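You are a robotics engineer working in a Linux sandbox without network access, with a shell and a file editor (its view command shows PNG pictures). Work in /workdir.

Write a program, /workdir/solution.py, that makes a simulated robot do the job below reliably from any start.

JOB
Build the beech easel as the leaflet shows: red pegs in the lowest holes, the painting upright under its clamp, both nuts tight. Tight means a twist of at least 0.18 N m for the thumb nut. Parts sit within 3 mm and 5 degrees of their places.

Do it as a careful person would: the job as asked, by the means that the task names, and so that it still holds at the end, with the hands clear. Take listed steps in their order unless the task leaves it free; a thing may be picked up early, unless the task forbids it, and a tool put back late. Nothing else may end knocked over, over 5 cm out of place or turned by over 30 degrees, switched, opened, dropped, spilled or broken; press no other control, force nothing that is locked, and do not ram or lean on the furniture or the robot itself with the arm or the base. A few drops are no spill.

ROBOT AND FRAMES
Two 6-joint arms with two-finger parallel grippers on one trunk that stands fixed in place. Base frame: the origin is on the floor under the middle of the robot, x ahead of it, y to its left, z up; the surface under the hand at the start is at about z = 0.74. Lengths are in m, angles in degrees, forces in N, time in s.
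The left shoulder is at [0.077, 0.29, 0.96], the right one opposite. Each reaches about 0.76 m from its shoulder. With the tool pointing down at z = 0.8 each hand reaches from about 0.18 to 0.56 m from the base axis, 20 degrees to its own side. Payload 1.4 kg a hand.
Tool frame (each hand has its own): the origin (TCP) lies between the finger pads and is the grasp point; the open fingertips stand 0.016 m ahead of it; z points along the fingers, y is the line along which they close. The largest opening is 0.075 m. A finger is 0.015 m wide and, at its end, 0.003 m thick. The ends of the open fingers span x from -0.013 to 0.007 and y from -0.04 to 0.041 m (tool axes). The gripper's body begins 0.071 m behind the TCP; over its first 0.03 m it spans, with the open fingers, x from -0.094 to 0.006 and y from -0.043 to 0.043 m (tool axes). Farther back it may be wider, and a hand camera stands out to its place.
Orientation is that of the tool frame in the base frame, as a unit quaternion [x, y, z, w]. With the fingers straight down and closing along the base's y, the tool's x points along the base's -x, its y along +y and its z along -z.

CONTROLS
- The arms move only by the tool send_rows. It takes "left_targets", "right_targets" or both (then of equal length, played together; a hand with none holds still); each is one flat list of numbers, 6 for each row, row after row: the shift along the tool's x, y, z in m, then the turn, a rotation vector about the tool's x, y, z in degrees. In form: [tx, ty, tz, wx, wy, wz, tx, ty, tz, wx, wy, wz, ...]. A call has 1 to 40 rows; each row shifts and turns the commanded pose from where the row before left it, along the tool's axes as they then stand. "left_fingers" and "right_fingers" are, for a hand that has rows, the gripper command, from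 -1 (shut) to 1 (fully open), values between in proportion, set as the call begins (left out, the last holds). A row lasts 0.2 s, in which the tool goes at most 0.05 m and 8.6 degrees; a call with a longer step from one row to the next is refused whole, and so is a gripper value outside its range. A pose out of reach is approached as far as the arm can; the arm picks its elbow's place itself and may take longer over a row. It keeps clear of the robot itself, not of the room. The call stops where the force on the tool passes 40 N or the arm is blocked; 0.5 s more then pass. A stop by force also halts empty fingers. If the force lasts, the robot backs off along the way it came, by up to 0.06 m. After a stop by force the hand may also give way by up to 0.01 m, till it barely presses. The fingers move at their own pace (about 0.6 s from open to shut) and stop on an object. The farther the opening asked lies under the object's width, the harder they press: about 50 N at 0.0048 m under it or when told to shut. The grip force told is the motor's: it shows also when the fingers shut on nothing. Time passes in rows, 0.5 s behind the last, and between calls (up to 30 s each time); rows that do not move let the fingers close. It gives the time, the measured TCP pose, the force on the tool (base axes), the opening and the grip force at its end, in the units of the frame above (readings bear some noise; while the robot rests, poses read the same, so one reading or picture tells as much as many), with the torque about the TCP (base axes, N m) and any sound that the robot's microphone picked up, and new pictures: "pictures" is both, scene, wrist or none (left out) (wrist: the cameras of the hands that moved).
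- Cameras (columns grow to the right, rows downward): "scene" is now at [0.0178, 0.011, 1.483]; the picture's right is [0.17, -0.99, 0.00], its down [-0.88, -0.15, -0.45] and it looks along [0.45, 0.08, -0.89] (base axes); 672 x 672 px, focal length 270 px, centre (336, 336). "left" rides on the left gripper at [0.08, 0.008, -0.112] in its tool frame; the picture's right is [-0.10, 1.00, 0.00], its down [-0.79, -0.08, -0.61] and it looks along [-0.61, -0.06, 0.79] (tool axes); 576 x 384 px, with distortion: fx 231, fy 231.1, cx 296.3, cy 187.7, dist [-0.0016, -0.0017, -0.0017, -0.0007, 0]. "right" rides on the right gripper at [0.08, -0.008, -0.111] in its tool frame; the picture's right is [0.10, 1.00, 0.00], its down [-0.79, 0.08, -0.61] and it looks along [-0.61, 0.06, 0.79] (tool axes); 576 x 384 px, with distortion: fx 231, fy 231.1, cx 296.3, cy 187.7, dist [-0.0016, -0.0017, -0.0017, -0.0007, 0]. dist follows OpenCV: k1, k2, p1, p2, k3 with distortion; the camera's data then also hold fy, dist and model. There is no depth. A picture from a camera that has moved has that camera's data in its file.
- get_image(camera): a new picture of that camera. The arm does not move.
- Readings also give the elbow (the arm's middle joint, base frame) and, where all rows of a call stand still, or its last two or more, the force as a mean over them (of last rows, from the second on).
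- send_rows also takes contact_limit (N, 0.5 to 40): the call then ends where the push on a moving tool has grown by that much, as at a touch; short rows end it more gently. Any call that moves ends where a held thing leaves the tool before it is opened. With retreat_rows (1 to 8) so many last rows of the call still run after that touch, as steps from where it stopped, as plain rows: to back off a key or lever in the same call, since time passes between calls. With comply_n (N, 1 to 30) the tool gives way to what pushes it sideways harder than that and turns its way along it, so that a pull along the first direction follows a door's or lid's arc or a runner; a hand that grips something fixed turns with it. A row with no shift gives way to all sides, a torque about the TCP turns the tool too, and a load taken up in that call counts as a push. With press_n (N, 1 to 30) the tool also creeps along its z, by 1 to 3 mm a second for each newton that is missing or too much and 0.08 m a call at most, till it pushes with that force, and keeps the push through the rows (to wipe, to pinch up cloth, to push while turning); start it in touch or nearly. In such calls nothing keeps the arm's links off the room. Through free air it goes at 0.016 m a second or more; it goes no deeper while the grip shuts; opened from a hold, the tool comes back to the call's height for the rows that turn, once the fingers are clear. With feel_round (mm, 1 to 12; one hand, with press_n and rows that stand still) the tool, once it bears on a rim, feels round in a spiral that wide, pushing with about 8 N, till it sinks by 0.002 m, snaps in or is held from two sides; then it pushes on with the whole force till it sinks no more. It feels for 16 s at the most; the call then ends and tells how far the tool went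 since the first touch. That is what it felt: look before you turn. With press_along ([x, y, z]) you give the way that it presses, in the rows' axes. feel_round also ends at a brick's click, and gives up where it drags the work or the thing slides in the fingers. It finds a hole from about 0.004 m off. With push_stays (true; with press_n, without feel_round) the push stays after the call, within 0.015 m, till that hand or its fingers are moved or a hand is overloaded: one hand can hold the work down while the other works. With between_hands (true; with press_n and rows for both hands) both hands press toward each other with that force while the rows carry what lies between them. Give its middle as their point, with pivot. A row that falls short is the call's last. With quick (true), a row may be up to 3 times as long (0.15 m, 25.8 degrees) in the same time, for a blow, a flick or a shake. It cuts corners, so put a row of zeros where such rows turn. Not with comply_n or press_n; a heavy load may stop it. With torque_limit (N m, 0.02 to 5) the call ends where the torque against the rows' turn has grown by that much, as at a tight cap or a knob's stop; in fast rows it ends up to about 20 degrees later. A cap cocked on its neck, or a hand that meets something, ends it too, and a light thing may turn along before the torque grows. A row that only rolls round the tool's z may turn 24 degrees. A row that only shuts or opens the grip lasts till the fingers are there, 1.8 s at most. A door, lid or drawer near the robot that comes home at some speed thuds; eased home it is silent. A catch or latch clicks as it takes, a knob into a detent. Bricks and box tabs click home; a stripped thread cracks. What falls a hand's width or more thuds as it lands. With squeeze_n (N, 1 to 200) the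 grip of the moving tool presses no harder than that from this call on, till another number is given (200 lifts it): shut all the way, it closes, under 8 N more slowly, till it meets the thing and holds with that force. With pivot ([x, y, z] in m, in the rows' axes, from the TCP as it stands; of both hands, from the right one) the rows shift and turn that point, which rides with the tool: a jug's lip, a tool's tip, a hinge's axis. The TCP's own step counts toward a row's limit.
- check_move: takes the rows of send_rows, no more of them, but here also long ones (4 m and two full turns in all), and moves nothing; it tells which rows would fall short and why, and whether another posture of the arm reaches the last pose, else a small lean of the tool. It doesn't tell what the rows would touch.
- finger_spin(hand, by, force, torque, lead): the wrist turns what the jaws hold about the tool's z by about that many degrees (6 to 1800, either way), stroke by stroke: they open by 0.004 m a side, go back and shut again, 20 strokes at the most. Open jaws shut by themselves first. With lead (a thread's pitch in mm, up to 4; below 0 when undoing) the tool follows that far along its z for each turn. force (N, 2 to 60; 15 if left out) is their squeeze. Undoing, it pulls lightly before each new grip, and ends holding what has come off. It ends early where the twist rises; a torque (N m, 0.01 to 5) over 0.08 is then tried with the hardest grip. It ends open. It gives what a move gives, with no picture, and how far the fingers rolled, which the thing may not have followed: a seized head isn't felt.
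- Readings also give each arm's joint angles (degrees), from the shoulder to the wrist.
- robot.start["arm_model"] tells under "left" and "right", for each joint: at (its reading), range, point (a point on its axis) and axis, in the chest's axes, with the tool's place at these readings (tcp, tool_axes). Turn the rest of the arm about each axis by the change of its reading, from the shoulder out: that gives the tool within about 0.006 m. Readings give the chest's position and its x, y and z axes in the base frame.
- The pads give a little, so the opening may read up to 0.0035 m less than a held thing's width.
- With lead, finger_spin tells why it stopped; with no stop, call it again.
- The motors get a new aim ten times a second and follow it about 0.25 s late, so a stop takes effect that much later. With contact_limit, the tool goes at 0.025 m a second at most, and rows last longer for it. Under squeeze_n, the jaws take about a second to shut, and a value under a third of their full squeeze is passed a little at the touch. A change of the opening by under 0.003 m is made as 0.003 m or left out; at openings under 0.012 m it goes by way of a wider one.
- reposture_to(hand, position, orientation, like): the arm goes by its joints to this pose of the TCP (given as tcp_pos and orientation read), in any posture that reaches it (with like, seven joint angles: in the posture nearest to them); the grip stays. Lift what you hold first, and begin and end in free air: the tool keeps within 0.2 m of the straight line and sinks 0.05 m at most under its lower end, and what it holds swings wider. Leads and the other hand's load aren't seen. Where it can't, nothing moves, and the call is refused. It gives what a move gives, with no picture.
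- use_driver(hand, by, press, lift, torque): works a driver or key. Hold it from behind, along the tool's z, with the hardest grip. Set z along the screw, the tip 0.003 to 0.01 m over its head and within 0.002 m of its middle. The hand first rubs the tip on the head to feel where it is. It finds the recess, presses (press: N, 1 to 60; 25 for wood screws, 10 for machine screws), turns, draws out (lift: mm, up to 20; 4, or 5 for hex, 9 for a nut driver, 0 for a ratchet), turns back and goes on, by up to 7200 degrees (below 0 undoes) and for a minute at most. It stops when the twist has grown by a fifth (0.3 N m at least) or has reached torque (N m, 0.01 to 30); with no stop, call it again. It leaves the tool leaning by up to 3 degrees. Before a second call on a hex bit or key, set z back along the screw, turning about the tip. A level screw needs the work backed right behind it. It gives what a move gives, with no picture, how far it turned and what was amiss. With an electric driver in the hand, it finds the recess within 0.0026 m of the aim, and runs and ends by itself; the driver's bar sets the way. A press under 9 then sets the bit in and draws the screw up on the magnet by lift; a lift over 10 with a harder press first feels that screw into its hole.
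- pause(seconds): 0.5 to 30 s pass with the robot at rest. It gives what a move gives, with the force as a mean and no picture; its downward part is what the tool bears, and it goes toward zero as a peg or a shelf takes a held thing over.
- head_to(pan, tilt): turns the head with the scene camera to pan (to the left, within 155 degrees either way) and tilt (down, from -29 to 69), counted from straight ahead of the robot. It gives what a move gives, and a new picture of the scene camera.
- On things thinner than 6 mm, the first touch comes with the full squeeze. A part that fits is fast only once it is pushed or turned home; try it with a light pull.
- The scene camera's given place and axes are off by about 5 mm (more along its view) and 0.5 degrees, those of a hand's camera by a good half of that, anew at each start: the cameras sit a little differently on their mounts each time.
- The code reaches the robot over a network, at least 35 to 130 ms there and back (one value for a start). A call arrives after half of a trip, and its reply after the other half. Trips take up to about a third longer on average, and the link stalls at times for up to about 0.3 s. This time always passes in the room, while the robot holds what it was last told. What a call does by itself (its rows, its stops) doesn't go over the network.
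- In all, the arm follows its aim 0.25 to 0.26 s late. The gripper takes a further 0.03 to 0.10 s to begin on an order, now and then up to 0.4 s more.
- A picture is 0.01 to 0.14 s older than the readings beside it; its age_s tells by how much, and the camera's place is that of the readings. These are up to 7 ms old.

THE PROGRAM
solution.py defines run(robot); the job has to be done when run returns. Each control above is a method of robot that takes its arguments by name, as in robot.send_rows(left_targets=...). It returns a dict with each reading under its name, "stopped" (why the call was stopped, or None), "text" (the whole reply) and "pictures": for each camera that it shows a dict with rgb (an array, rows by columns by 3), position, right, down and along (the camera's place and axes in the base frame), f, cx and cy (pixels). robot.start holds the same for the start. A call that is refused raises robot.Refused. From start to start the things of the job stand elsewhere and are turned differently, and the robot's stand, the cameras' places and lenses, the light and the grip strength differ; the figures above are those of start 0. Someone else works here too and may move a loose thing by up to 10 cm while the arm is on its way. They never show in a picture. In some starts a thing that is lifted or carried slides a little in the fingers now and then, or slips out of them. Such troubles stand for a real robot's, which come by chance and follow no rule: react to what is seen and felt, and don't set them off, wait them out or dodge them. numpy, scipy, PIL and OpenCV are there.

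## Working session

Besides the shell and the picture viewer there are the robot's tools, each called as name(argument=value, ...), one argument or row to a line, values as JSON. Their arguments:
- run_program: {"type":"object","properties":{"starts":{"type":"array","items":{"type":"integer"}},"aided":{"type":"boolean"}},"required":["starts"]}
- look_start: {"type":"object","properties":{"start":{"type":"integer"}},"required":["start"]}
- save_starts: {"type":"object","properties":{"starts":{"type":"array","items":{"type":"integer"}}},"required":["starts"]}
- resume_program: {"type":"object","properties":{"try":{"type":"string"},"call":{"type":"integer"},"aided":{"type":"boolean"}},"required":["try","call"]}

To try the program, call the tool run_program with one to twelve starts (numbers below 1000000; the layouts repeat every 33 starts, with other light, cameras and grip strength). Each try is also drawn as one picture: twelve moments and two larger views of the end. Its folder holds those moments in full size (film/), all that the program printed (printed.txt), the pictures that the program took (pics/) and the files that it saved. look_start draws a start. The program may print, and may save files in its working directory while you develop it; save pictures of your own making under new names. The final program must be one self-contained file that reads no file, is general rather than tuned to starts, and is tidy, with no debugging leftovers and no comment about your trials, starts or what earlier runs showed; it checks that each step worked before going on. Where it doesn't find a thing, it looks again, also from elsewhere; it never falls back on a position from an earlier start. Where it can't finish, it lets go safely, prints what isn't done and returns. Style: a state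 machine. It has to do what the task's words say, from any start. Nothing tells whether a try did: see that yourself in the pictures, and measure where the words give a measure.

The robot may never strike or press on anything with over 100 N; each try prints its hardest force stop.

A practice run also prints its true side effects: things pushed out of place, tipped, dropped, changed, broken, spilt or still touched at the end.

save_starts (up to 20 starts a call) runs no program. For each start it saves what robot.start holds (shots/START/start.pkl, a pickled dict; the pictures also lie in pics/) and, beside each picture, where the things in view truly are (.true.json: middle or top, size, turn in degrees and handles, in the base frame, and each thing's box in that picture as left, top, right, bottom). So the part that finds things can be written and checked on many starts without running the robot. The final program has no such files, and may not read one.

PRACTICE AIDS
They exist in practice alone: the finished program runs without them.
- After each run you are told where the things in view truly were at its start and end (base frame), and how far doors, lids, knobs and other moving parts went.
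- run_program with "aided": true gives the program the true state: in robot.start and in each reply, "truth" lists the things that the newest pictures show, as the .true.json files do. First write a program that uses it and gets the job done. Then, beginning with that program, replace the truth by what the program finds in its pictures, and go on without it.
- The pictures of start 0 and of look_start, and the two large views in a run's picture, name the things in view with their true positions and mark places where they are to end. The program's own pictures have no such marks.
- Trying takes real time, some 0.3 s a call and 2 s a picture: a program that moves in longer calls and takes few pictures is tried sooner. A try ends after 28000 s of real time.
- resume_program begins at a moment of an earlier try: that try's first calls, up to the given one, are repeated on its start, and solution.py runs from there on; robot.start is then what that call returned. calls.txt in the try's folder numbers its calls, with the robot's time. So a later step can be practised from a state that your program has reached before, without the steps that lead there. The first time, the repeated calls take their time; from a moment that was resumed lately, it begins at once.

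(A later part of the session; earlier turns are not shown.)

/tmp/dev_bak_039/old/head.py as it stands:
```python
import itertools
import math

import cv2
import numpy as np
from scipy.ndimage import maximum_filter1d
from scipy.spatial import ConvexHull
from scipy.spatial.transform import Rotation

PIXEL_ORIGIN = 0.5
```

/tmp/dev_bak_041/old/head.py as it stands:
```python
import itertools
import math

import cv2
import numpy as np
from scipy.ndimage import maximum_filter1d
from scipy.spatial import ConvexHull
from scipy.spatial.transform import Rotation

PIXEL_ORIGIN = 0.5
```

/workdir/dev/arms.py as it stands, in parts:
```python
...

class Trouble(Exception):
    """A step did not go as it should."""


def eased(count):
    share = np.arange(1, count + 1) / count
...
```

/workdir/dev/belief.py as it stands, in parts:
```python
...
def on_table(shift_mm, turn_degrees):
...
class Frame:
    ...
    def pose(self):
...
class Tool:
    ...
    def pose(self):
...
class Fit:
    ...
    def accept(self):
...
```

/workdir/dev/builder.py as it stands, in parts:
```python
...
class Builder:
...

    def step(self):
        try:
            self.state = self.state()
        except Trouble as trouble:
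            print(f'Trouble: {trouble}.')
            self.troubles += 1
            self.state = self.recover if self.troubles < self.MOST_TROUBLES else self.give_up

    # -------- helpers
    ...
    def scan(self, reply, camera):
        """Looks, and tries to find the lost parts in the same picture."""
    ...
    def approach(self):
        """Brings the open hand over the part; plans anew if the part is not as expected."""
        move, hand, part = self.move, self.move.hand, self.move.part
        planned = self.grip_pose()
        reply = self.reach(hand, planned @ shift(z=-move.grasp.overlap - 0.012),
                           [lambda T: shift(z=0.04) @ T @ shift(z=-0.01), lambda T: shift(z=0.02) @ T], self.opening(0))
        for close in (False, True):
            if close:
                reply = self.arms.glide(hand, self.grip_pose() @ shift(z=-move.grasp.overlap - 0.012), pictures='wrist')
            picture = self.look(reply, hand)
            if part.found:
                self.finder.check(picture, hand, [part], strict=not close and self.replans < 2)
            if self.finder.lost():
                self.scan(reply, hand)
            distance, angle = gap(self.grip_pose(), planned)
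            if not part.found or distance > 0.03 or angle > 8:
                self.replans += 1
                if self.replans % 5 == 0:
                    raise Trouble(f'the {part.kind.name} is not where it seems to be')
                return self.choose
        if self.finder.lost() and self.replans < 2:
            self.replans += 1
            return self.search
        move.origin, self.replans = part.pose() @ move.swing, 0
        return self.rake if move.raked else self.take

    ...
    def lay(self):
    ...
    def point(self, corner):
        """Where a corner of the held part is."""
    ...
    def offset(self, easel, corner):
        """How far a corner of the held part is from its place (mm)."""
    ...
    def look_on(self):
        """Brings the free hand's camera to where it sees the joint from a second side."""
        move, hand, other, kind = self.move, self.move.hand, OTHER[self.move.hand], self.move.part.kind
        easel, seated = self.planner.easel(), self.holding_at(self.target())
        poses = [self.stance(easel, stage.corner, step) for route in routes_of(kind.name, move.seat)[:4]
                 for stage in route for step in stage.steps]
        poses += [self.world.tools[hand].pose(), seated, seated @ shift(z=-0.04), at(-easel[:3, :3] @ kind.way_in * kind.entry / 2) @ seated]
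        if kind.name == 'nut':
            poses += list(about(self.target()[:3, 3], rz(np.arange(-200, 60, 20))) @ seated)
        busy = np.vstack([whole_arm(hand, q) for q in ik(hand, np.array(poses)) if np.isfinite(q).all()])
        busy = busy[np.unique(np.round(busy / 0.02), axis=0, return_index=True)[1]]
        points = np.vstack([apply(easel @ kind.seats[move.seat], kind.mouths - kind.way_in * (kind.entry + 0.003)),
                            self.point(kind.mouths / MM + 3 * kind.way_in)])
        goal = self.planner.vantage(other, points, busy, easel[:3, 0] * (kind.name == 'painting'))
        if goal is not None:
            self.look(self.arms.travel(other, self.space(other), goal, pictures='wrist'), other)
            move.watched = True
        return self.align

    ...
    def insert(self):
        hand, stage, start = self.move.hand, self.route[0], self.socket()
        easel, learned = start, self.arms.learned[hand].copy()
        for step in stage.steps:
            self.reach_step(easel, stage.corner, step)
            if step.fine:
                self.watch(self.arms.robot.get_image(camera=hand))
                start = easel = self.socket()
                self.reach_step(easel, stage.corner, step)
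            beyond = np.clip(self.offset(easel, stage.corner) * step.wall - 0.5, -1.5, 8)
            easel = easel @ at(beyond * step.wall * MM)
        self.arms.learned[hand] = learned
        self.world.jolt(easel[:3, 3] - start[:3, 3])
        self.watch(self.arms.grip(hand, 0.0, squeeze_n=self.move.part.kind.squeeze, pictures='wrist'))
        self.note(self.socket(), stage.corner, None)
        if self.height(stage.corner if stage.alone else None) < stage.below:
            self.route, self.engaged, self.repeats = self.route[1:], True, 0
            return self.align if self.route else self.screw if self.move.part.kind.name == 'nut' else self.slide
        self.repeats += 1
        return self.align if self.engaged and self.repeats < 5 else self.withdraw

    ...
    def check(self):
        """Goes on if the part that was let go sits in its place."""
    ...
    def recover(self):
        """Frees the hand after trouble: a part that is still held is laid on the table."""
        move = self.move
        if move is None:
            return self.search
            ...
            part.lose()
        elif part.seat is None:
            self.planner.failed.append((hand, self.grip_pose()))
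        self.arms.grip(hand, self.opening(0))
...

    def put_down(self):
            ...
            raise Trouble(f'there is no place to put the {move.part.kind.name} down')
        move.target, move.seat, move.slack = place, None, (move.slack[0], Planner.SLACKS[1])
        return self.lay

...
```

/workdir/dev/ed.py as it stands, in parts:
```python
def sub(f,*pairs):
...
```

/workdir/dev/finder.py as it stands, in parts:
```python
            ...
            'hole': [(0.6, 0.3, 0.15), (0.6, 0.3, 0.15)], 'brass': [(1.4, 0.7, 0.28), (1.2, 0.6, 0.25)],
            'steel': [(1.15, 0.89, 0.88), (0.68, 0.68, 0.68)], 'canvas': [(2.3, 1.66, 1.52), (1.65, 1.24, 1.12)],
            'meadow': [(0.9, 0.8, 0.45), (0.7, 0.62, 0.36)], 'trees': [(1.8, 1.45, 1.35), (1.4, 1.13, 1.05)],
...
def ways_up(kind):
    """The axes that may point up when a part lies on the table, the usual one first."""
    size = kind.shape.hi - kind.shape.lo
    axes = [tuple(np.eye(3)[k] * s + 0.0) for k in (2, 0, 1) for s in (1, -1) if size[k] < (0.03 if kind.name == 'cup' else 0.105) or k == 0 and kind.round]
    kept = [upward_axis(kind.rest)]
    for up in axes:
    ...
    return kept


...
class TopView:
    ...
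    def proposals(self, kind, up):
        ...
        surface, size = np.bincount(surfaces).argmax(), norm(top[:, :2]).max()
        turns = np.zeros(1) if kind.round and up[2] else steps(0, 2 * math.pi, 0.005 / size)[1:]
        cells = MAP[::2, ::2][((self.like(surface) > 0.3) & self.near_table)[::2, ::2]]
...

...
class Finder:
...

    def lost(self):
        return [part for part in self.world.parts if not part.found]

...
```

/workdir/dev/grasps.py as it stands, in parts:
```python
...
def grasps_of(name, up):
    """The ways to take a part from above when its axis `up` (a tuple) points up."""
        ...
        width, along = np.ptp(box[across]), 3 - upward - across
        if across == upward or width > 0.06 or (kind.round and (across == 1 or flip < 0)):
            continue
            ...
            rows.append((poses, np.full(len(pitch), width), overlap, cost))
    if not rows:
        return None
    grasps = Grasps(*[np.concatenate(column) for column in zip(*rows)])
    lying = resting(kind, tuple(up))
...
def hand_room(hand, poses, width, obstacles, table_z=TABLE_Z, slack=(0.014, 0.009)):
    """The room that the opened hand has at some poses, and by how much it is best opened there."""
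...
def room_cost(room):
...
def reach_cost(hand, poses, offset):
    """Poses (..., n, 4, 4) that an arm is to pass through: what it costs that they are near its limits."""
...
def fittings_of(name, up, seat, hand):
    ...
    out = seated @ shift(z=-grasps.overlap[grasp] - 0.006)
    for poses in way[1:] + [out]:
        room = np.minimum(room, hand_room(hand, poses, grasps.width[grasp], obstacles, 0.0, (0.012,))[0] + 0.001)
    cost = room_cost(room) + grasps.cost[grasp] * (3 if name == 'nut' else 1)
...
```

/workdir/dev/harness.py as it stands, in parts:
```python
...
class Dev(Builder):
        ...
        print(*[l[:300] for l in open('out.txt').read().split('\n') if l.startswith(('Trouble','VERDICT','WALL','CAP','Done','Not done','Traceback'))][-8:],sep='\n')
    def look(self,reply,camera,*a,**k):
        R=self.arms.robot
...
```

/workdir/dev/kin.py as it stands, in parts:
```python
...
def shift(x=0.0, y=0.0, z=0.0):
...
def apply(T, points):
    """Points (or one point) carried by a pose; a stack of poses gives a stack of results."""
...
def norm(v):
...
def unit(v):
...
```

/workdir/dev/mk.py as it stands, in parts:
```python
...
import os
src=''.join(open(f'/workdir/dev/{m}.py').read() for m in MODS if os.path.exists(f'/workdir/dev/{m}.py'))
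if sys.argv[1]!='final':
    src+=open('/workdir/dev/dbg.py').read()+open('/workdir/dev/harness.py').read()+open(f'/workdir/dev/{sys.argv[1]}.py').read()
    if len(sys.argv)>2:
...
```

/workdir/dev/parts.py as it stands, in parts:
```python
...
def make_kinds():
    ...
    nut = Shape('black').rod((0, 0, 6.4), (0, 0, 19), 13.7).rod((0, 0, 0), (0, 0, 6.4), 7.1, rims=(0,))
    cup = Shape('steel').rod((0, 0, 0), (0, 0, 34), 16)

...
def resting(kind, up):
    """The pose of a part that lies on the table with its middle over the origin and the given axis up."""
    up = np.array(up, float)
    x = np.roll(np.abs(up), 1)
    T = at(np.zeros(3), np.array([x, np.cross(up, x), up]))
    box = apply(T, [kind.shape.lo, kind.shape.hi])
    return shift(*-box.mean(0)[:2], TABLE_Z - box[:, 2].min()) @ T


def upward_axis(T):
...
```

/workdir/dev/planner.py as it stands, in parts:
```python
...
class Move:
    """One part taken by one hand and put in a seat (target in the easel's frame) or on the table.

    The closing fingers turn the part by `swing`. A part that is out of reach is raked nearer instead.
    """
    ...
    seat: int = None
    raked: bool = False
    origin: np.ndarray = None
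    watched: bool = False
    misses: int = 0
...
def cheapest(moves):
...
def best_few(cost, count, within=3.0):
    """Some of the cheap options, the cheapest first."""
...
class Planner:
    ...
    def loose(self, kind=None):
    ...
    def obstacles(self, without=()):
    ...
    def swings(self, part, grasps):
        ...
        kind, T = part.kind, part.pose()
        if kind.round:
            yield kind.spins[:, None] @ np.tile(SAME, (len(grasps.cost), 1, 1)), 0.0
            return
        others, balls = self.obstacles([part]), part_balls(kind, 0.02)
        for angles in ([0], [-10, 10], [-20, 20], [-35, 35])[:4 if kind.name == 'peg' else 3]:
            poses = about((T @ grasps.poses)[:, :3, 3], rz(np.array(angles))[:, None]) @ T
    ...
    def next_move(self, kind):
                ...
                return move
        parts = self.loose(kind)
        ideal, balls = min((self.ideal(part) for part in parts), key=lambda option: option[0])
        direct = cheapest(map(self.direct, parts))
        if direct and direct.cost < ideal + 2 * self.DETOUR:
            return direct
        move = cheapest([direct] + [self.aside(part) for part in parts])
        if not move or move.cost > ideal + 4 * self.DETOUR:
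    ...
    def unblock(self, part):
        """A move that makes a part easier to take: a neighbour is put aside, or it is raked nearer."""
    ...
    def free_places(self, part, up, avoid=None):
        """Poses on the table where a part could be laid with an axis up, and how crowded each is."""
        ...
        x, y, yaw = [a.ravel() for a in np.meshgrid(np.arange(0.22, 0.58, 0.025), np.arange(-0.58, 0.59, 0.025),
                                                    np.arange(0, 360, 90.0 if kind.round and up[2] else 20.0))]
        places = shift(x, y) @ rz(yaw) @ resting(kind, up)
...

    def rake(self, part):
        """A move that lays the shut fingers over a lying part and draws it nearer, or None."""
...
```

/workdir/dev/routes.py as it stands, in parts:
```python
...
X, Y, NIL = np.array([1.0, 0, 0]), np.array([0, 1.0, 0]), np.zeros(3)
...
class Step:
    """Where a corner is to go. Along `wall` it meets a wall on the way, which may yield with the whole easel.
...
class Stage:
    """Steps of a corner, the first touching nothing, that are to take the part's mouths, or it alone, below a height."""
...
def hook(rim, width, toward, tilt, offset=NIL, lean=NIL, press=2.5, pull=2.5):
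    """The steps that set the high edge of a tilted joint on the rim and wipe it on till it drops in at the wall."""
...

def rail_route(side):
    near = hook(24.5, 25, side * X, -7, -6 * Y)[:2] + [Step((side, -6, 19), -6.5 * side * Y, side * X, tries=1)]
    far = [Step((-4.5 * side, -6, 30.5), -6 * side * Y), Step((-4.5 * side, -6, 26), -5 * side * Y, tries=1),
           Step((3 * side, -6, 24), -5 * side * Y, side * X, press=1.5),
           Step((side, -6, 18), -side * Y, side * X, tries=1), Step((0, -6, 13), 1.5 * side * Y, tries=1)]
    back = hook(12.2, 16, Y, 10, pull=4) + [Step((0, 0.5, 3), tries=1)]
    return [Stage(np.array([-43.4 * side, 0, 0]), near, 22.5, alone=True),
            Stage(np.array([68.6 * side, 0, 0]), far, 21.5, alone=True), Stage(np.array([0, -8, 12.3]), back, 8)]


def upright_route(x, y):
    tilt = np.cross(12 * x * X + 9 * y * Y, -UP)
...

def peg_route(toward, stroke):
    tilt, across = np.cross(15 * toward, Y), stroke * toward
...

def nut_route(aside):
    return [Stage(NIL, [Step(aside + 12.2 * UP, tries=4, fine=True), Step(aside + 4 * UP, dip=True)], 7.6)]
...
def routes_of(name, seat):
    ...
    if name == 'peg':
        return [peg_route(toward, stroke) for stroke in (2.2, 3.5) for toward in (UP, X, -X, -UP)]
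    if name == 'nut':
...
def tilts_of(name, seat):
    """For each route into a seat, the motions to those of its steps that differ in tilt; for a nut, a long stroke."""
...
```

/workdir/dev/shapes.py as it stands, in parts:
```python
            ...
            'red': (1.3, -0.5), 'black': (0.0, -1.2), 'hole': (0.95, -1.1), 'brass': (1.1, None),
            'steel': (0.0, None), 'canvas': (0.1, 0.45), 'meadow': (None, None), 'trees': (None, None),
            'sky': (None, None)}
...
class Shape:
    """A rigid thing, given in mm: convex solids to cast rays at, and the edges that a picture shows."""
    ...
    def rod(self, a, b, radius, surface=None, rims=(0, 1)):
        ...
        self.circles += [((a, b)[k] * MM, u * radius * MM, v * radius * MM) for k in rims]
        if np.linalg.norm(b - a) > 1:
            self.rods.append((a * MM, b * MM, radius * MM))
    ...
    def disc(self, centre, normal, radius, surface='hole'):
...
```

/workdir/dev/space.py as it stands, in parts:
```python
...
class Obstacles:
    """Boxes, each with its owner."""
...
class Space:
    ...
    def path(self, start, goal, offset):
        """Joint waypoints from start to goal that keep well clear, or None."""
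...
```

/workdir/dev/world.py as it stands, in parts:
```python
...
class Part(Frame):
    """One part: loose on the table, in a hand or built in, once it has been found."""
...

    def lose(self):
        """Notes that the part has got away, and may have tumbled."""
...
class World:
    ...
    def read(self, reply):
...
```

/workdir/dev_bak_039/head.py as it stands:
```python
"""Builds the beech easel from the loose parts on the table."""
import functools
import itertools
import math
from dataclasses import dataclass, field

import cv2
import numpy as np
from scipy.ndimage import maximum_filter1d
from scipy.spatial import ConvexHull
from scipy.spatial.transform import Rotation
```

```bash
cd /workdir/dev; cat > /tmp/e.py <<'E'
import sys; sys.path.insert(0,'/workdir/dev')
from ed import sub
s=open('routes.py').read()
a,b=s.index('def rail_route'),s.index('def upright_route')
s=s[:a]+'''def rail_route(side):
    near = hook(24.5, 25, side * X, -7, -10 * Y)[:2] + [Step((side, -10, 19), -6.5 * side * Y, side * X, tries=1)]
    far = [Step((-4.5 * side, -9, 30.5), -6 * side * Y), Step((-4.5 * side, -9, 26), -5 * side * Y, tries=1),
           Step((3 * side, -9, 24), -5 * side * Y, side * X, press=1.5),
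           Step((side, -9, 18), -side * Y, side * X, tries=1), Step((0, -8, 13), 1.5 * side * Y, tries=1)]
    back = hook(12.2, 16, Y, 10, pull=4) + [Step((0, 0.5, 3), tries=1)]
    return [Stage(np.array([-43.4 * side, 0, 0]), near, 22.5, alone=True),
            Stage(np.array([68.6 * side, 0, 0]), far, 21.5, alone=True), Stage(np.array([0, -8, 12.3]), back, 8)]


'''+s[b:]
a,b=s.index('def peg_route'),s.index('def nut_route')
s=s[:a]+'''def peg_route(toward, aside=NIL):
    """The peg keeps advancing, so that it stays in touch while the easel gives way and centres itself on it."""
    tilt = np.cross(24 * toward, Y)
    steps = [Step(aside - 3.3 * toward - 24 * Y, tilt, tries=4, fine=True), Step(aside - 3.3 * toward - 19 * Y, tilt),
             Step(aside - toward - 17.3 * Y, tilt, tries=1), Step(aside + 1.2 * toward - 16.3 * Y, tilt, tries=1),
             Step(1.2 * toward - 14.5 * Y, 0.55 * tilt, tries=1), Step(0.5 * toward - 11.5 * Y, 0.1 * tilt, tries=1)]
    return [Stage(22 * Y + 3.7 * toward, steps, 17)]


'''+s[b:]
open('routes.py','w').write(s)
sub('routes.py',"[peg_route(toward, stroke) for stroke in (2.2, 3.5) for toward in (UP, X, -X, -UP)]",
 "[peg_route(UP, aside * X) for aside in (0, 1, -1)] + [peg_route(X), peg_route(-X)]")
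sub('grasps.py',"""    for poses in way[1:] + [out]:
""","""    tilted = [tilts_of(name, seat)[0][0] @ seated] if name == 'peg' else []
    for poses in way[1:] + [out] + tilted:
""",
"(kind.round and (across == 1 or flip < 0))","kind.round and (across or flip < 0 and upward == 2)",
"""    if not rows:
        return None
""","""    if not rows:
        raise Trouble(f'the {name} cannot be taken as it lies')
""")
sub('builder.py',"self.engaged and self.repeats < 5","self.engaged and self.repeats < 3",
"""        points = np.vstack([apply(easel @ kind.seats[move.seat], kind.mouths - kind.way_in * (kind.entry + 0.003)),
                            self.point(kind.mouths / MM + 3 * kind.way_in)])
""","""        backs = (0.003, 0.012, 0.02) if kind.name == 'peg' else (0.003,)
        points = np.vstack([apply(easel @ kind.seats[move.seat], kind.mouths - kind.way_in * (kind.entry + back)) for back in backs]
                           + [self.point(kind.mouths / MM + 3 * kind.way_in)])
""",
"        except Trouble as trouble:\n            print","        except Exception as trouble:\n            print",
"""            picture = self.look(reply, hand)
            if part.found:
                self.finder.check(picture, hand, [part], strict=not close and self.replans < 2)
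            if self.finder.lost():
                self.scan(reply, hand)
""","""            picture = self.look(reply, hand)
            if part.upset and part.kind.round:
                self.finder.review(picture, hand, part)
            elif part.found:
                self.finder.check(picture, hand, [part], strict=not close and self.replans < 2)
            if self.finder.lost():
                self.scan(reply, hand)
""",
"""        self.look(reply, hand)
        return self.choose if move.seat""","""        if move.tipped:
            move.part.lose()
            return self.search
        self.look(reply, hand)
        return self.choose if move.seat""",
"move.target, move.seat, move.slack = place, None, (move.slack[0], Planner.SLACKS[1])","move.target, move.seat, move.slack, move.tipped = place, None, (move.slack[0], Planner.SLACKS[1]), False",
"""        elif part.seat is None:
            self.planner.failed""","""        elif part.seat is None and part.found:
            self.planner.failed""")
sub('planner.py',"A part that is out of reach is raked nearer instead.","A part that is out of reach is raked nearer instead;\n    one that lies on the wrong side is let go tilted, so that it tips over.",
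"    raked: bool = False\n","    raked: bool = False\n    tipped: bool = False\n",
"        if kind.round:\n            yield","        if kind.round and abs(T[2, 2]) > 0.5:\n            yield",
"90.0 if kind.round and up[2] else 20.0","90.0 if kind.round and abs(up[2]) == 1 else 20.0",
"""        parts = self.loose(kind)
        ideal""","""        parts = self.loose(kind)
        for part in filter(Part.overturned, parts):
            move = self.tip(part) or self.unblock(part)
            if move:
                return move
        ideal""",
"    def rake(self, part):",'''    def tip(self, part):
        """A move that gives an overturned part a quarter turn toward its usual way up, or None."""
        kind, T, moves = part.kind, part.pose(), []
        up, usual = np.array(upward_axis(T)), np.array(upward_axis(kind.rest))
        grasps, others = grasps_of(kind.name, tuple(up)), self.obstacles([part])
        goals = [usual] if up @ usual == 0 else [np.array(way) for way in ways_up(kind) if up @ way == 0]
        picks = {hand: self.picks(part, hand, self.obstacles()) for hand in HANDS}
        for goal, tilt in itertools.product(goals, (0, 10, 20) if kind.round else (0, 28)):
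            places, crowding = self.free_places(part, unit(goal + up * math.tan(math.radians(tilt))))
            toll = crowding + norm(places[:, :3, 3] - T[:3, 3]) + 4 * norm(places[:, :2, 3] - [0.38, T[1, 3] / 2])
            for (hand, (pick, slack, swings)), height in itertools.product(picks.items(), (0.002, 0.007, 0.012, 0.018)):
                some = np.nonzero(np.isfinite(pick))[0]
                if len(some) and len(places) and part.moves < 8:
                    room = hand_room(hand, shift(z=height) @ places[0] @ grasps.poses[some], grasps.width[some], Obstacles())[0]
                    first = room_cost(room) + pick[some] + 0.3 * grasps.cost[some] + height / 0.004 + tilt / 30
                    some, first = some[best_few(first, 10)], first[best_few(first, 10)]
                    ways = self.ways(shift(z=height) @ places[:, None], grasps[some])
                    cost = reach_cost(hand, ways, self.offset(hand)) + first + toll[:, None]
                    i, k = np.unravel_index(np.argsort(cost, None)[:min(40, np.isfinite(cost).sum())], cost.shape)
                    if len(i):
                        cost = cost[i, k] + self.room(hand, ways[i, k], grasps.width[some[k]], others, self.SLACKS[2:])[0]
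                        place, g = shift(z=height) @ places[i[cost.argmin()]], some[k[cost.argmin()]]
                        move = Move(cost.min(), part, hand, grasps[g], (slack[g], self.SLACKS[2]), swings[g], place, tipped=True)
                        moves += [move] * int(cost.min() < np.inf)
        return cheapest(moves)

    def rake(self, part):''')
sub('world.py','''    def lose(self):''','''    def overturned(self):
        return (self.kind.spins[:, :3, :3] @ upward_axis(self.pose()) @ upward_axis(self.kind.rest)).max() < 0.9

    def lose(self):''')
sub('parts.py','''    up = np.array(up, float)
    x = np.roll(np.abs(up), 1)
    T = at(np.zeros(3), np.array([x, np.cross(up, x), up]))
    box = apply(T, [kind.shape.lo, kind.shape.hi])
    return shift(*-box.mean(0)[:2], TABLE_Z - box[:, 2].min()) @ T
''','''    up = unit(np.array(up, float))
    x = np.eye(3)[np.abs(up).argmin()]
    T = at(np.zeros(3), np.array([x, np.cross(up, x), up]))
    return shift(*-apply(T, kind.shape.middle)[:2], TABLE_Z - apply(T, np.vstack(kind.shape.corners))[:, 2].min()) @ T
''',"and the given axis up","and the given direction up",
"cup = Shape('steel').rod((0, 0, 0), (0, 0, 34), 16)","cup = Shape('steel').rod((0, 0, 0), (0, 0, 33.9), 16, 'mirror', rims=()).disc((0, 0, 33.9), UP, 16, 'rim')")
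sub('shapes.py',"'steel': (0.0, None), ","'steel': (0.0, None), 'mirror': (None, -0.2), 'rim': (0.0, 0.3), ",
"if np.linalg.norm(b - a) > 1:","if rims and np.linalg.norm(b - a) > 1:")
sub('finder.py',"'steel': [(1.15, 0.89, 0.88), (0.68, 0.68, 0.68)], ","'steel': [(1.15, 0.89, 0.88), (0.68, 0.68, 0.68)], 'rim': [(1.15, 0.89, 0.88), (1.15, 0.89, 0.88)],\n            'mirror': [(1.15, 0.89, 0.88), (0.68, 0.68, 0.68)], ",
'''    size = kind.shape.hi - kind.shape.lo
    axes = [tuple(np.eye(3)[k] * s + 0.0) for k in (2, 0, 1) for s in (1, -1) if size[k] < (0.03 if kind.name == 'cup' else 0.105) or k == 0 and kind.round]
''','''    if kind.round:
        return [(0, 0, 1), (0, 1, 0), (0, 0, -1), (0, 0.69, 0.72)][:4 if kind.name == 'nut' else 2]
    size = kind.shape.hi - kind.shape.lo
    axes = [tuple(np.eye(3)[k] * s + 0.0) for k in (2, 0, 1) for s in (1, -1) if size[k] < 0.105]
''',"The axes that may point up","The directions that may point up",
"np.zeros(1) if kind.round and up[2] else","np.zeros(1) if kind.round and abs(up[2]) == 1 else",
"    def lost(self):",'''    def review(self, picture, camera, part):
        """Decides from close by which way up a round part has come to lie."""
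        world, kind, middle, options = self.world, part.kind, part.middle(), []
        eye = world.cameras[camera].pose()[:3, 3]
        for up in ways_up(kind):
            for turn in np.arange(0, 360, 360 if abs(up[2]) == 1 else 30):
                T = rz(turn) @ resting(kind, up)
                spot = eye + (middle - eye) * (eye[2] - apply(T, kind.shape.middle)[2]) / (eye[2] - middle[2])
                part.lay(shift(*spot[:2]) @ T, on_table(3, 10 * (abs(up[2]) < 1)))
                fit = world.fit(picture, camera, [part])
                options.append((fit.support[part] + 0.05 * (up[2] == 1), part.nominal, part.spread, fit))
        rating, T, doubt, fit = max(options, key=lambda option: option[0])
        part.lay(T, doubt)
        fit.accept()
        part.found, part.upset = rating > 0.3, rating < 0.3

    def lost(self):''')
sub('arms.py','''class Trouble(Exception):
    """A step did not go as it should."""


''','')
sub('harness.py',"    def look(self,reply,camera,*a,**k):","""    def step(self):
        f=self.state
        def g():
            try: return f()
            except Trouble: raise
            except Exception: traceback.print_exc(file=__import__('sys').stdout); raise
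        self.state=g; super().step()
    def look(self,reply,camera,*a,**k):""")
E
python3 /tmp/e.py; cat head.py; cat mk.py e1.py; grep -n "def \|^class " space.py
```

```text
"""Builds the beech easel from the loose parts on the table."""
import contextlib
import functools
import itertools
import math
from dataclasses import dataclass, field

import cv2
import numpy as np
from scipy.ndimage import map_coordinates, maximum_filter1d
from scipy.spatial import ConvexHull
from scipy.spatial.transform import Rotation

"""mk.py EXP [run call state]: builds solution.py from the modules, the harness and an experiment file."""
import sys,pickle,base64
MODS='head kin shapes parts eye belief space world finder grasps routes planner arms builder'.split()
import os
src=''.join(open(f'/workdir/dev/{m}.py').read() for m in MODS if os.path.exists(f'/workdir/dev/{m}.py'))
if sys.argv[1]!='final':
    src+=open('/workdir/dev/dbg.py').read()+open('/workdir/dev/harness.py').read()+open(f'/workdir/dev/{sys.argv[1]}.py').read()
    if len(sys.argv)>2:
        from view import RUN; marks=RUN(sys.argv[2])['marks']
        keys=[k for k in marks if k[0]==int(sys.argv[3]) and (len(sys.argv)<5 or k[1]==sys.argv[4])]
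        print(keys[0]); src+='\nRESUME=(%d,%r)\n'%(keys[0][0],base64.b64encode(marks[keys[0]]))
open('/workdir/solution.py','w').write(src)
class E(Dev):
    TROUBLES=5; MAXTIME=5400; MAXCALLS=1800
def run(robot): launch(robot,E)
9:def steps(a, b, stride):
13:def finger_balls():
23:def palm_balls(hand):
36:def hand_balls(hand, opening):
41:def part_balls(kind, stride=0.009):
50:def carried(T, balls):
55:def arm_balls(frames):
59:def whole_arm(hand, q):
64:class Obstacles:
67:    def __init__(self):
70:    def add(self, T, bulk, owner=None, round=False):
77:    def add_part(self, kind, T, owner=None):
80:    def distances(self, balls):
98:    def clearance(self, balls):
101:    def touched(self, balls, margin):
109:def over_table(balls, table_z=TABLE_Z):
113:class Space:
116:    def __init__(self, hand, opening, obstacles, load=None, other=None):
122:    def bodies(self, q):
126:    def clearance(self, q, table_weight=1.0):
138:    def apart(balls, others):
143:    def path(self, start, goal, offset):
152:        def free_share(a, b, wanted):
159:        def extend(tree, target, wanted):
166:        def shorten(way, wanted):
```

```bash
cd /workdir/dev; wc -l *.py; cat head.py; grep -n "Trouble" *.py | head -60
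```

```text
   188 arms.py
   193 belief.py
   592 builder.py
    10 c4.py
    14 crop.py
    22 dbg.py
     3 e1.py
    33 e10.py
     3 e11.py
    20 e2.py
    71 e3.py
    69 e4.py
    93 e5.py
    18 e6.py
    17 e7.py
    17 e8.py
    29 e9.py
     6 ed.py
   149 eye.py
   295 finder.py
   117 grasps.py
   172 harness.py
    13 head.py
   155 kin.py
    32 lay.py
     6 lib.py
    12 mk.py
   164 parts.py
   465 planner.py
     5 q.py
    26 replay.py
   121 routes.py
   139 shapes.py
    17 sm.py
   190 space.py
    20 st.py
    33 t_col.py
    46 t_find.py
    27 t_fit.py
     8 t_fit2.py
    19 t_k.py
    23 t_lag.py
    13 t_lag2.py
    10 t_lag3.py
    17 t_lag4.py
    43 t_plan.py
    16 t_site.py
    16 t_transit.py
     7 t_x.py
    15 v.py
    22 view.py
   142 world.py
  3953 total
"""Builds the beech easel from the loose parts on the table."""
import contextlib
import functools
import itertools
import math
from dataclasses import dataclass, field

import cv2
import numpy as np
from scipy.ndimage import map_coordinates, maximum_filter1d
from scipy.spatial import ConvexHull
from scipy.spatial.transform import Rotation

arms.py:31:            raise Trouble(f'{control} was refused: {refusal}') from refusal
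arms.py:56:                raise Trouble(f'the {hand} arm stopped: {reply["stopped"] or "out of reach"}')
arms.py:67:            raise Trouble(f'the {hand} arm cannot reach there')
arms.py:166:            raise Trouble(f'no free way for the {hand} arm')
arms.py:185:        with contextlib.suppress(Trouble):
builder.py:26:            print(f'Trouble: {trouble}.')
builder.py:95:            raise Trouble('there is no place within reach to build the easel')
builder.py:112:            raise Trouble(f'the {self.finder.lost()[0].kind.name} is not to be seen')
builder.py:126:            raise Trouble(f'no way to take the {kind.name}')
builder.py:150:                    raise Trouble(f'the {part.kind.name} is not where it seems to be')
builder.py:186:            raise Trouble(f'the {part.kind.name} is not rightly between the fingers')
builder.py:198:                raise Trouble(f'the fingers do not get round the {part.kind.name}')
builder.py:333:            raise Trouble('the sill is not where it was laid')
builder.py:426:            raise Trouble('the nut is not on its stud')
builder.py:439:            raise Trouble('the nut does not run down')
builder.py:476:            raise Trouble(f'the {kind.name} does not go in')
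builder.py:539:        with contextlib.suppress(Trouble):
builder.py:564:            raise Trouble(f'there is no place to put the {move.part.kind.name} down')
builder.py:574:        with contextlib.suppress(Trouble):
builder.py:579:            with contextlib.suppress(Trouble):
e10.py:8:        if self.move is None: raise Trouble('no way')
e9.py:8:        if self.move is None: raise Trouble('no way')
grasps.py:42:        raise Trouble(f'the {name} cannot be taken as it lies')
harness.py:84:        print(*[l[:300] for l in open('out.txt').read().split('\n') if l.startswith(('Trouble','VERDICT','WALL','CAP','Done','Not done','Traceback'))][-8:],sep='\n')
harness.py:89:            except Trouble: raise
sm.py:13:        elif re.match(r'Trouble|VERDICT|Trace|\w+Error|CAP|Not done|Done',l) or 'heard' in l: out.append(' {'+l.strip()[:400 if l.startswith('VERD') else 90]+'}')
```

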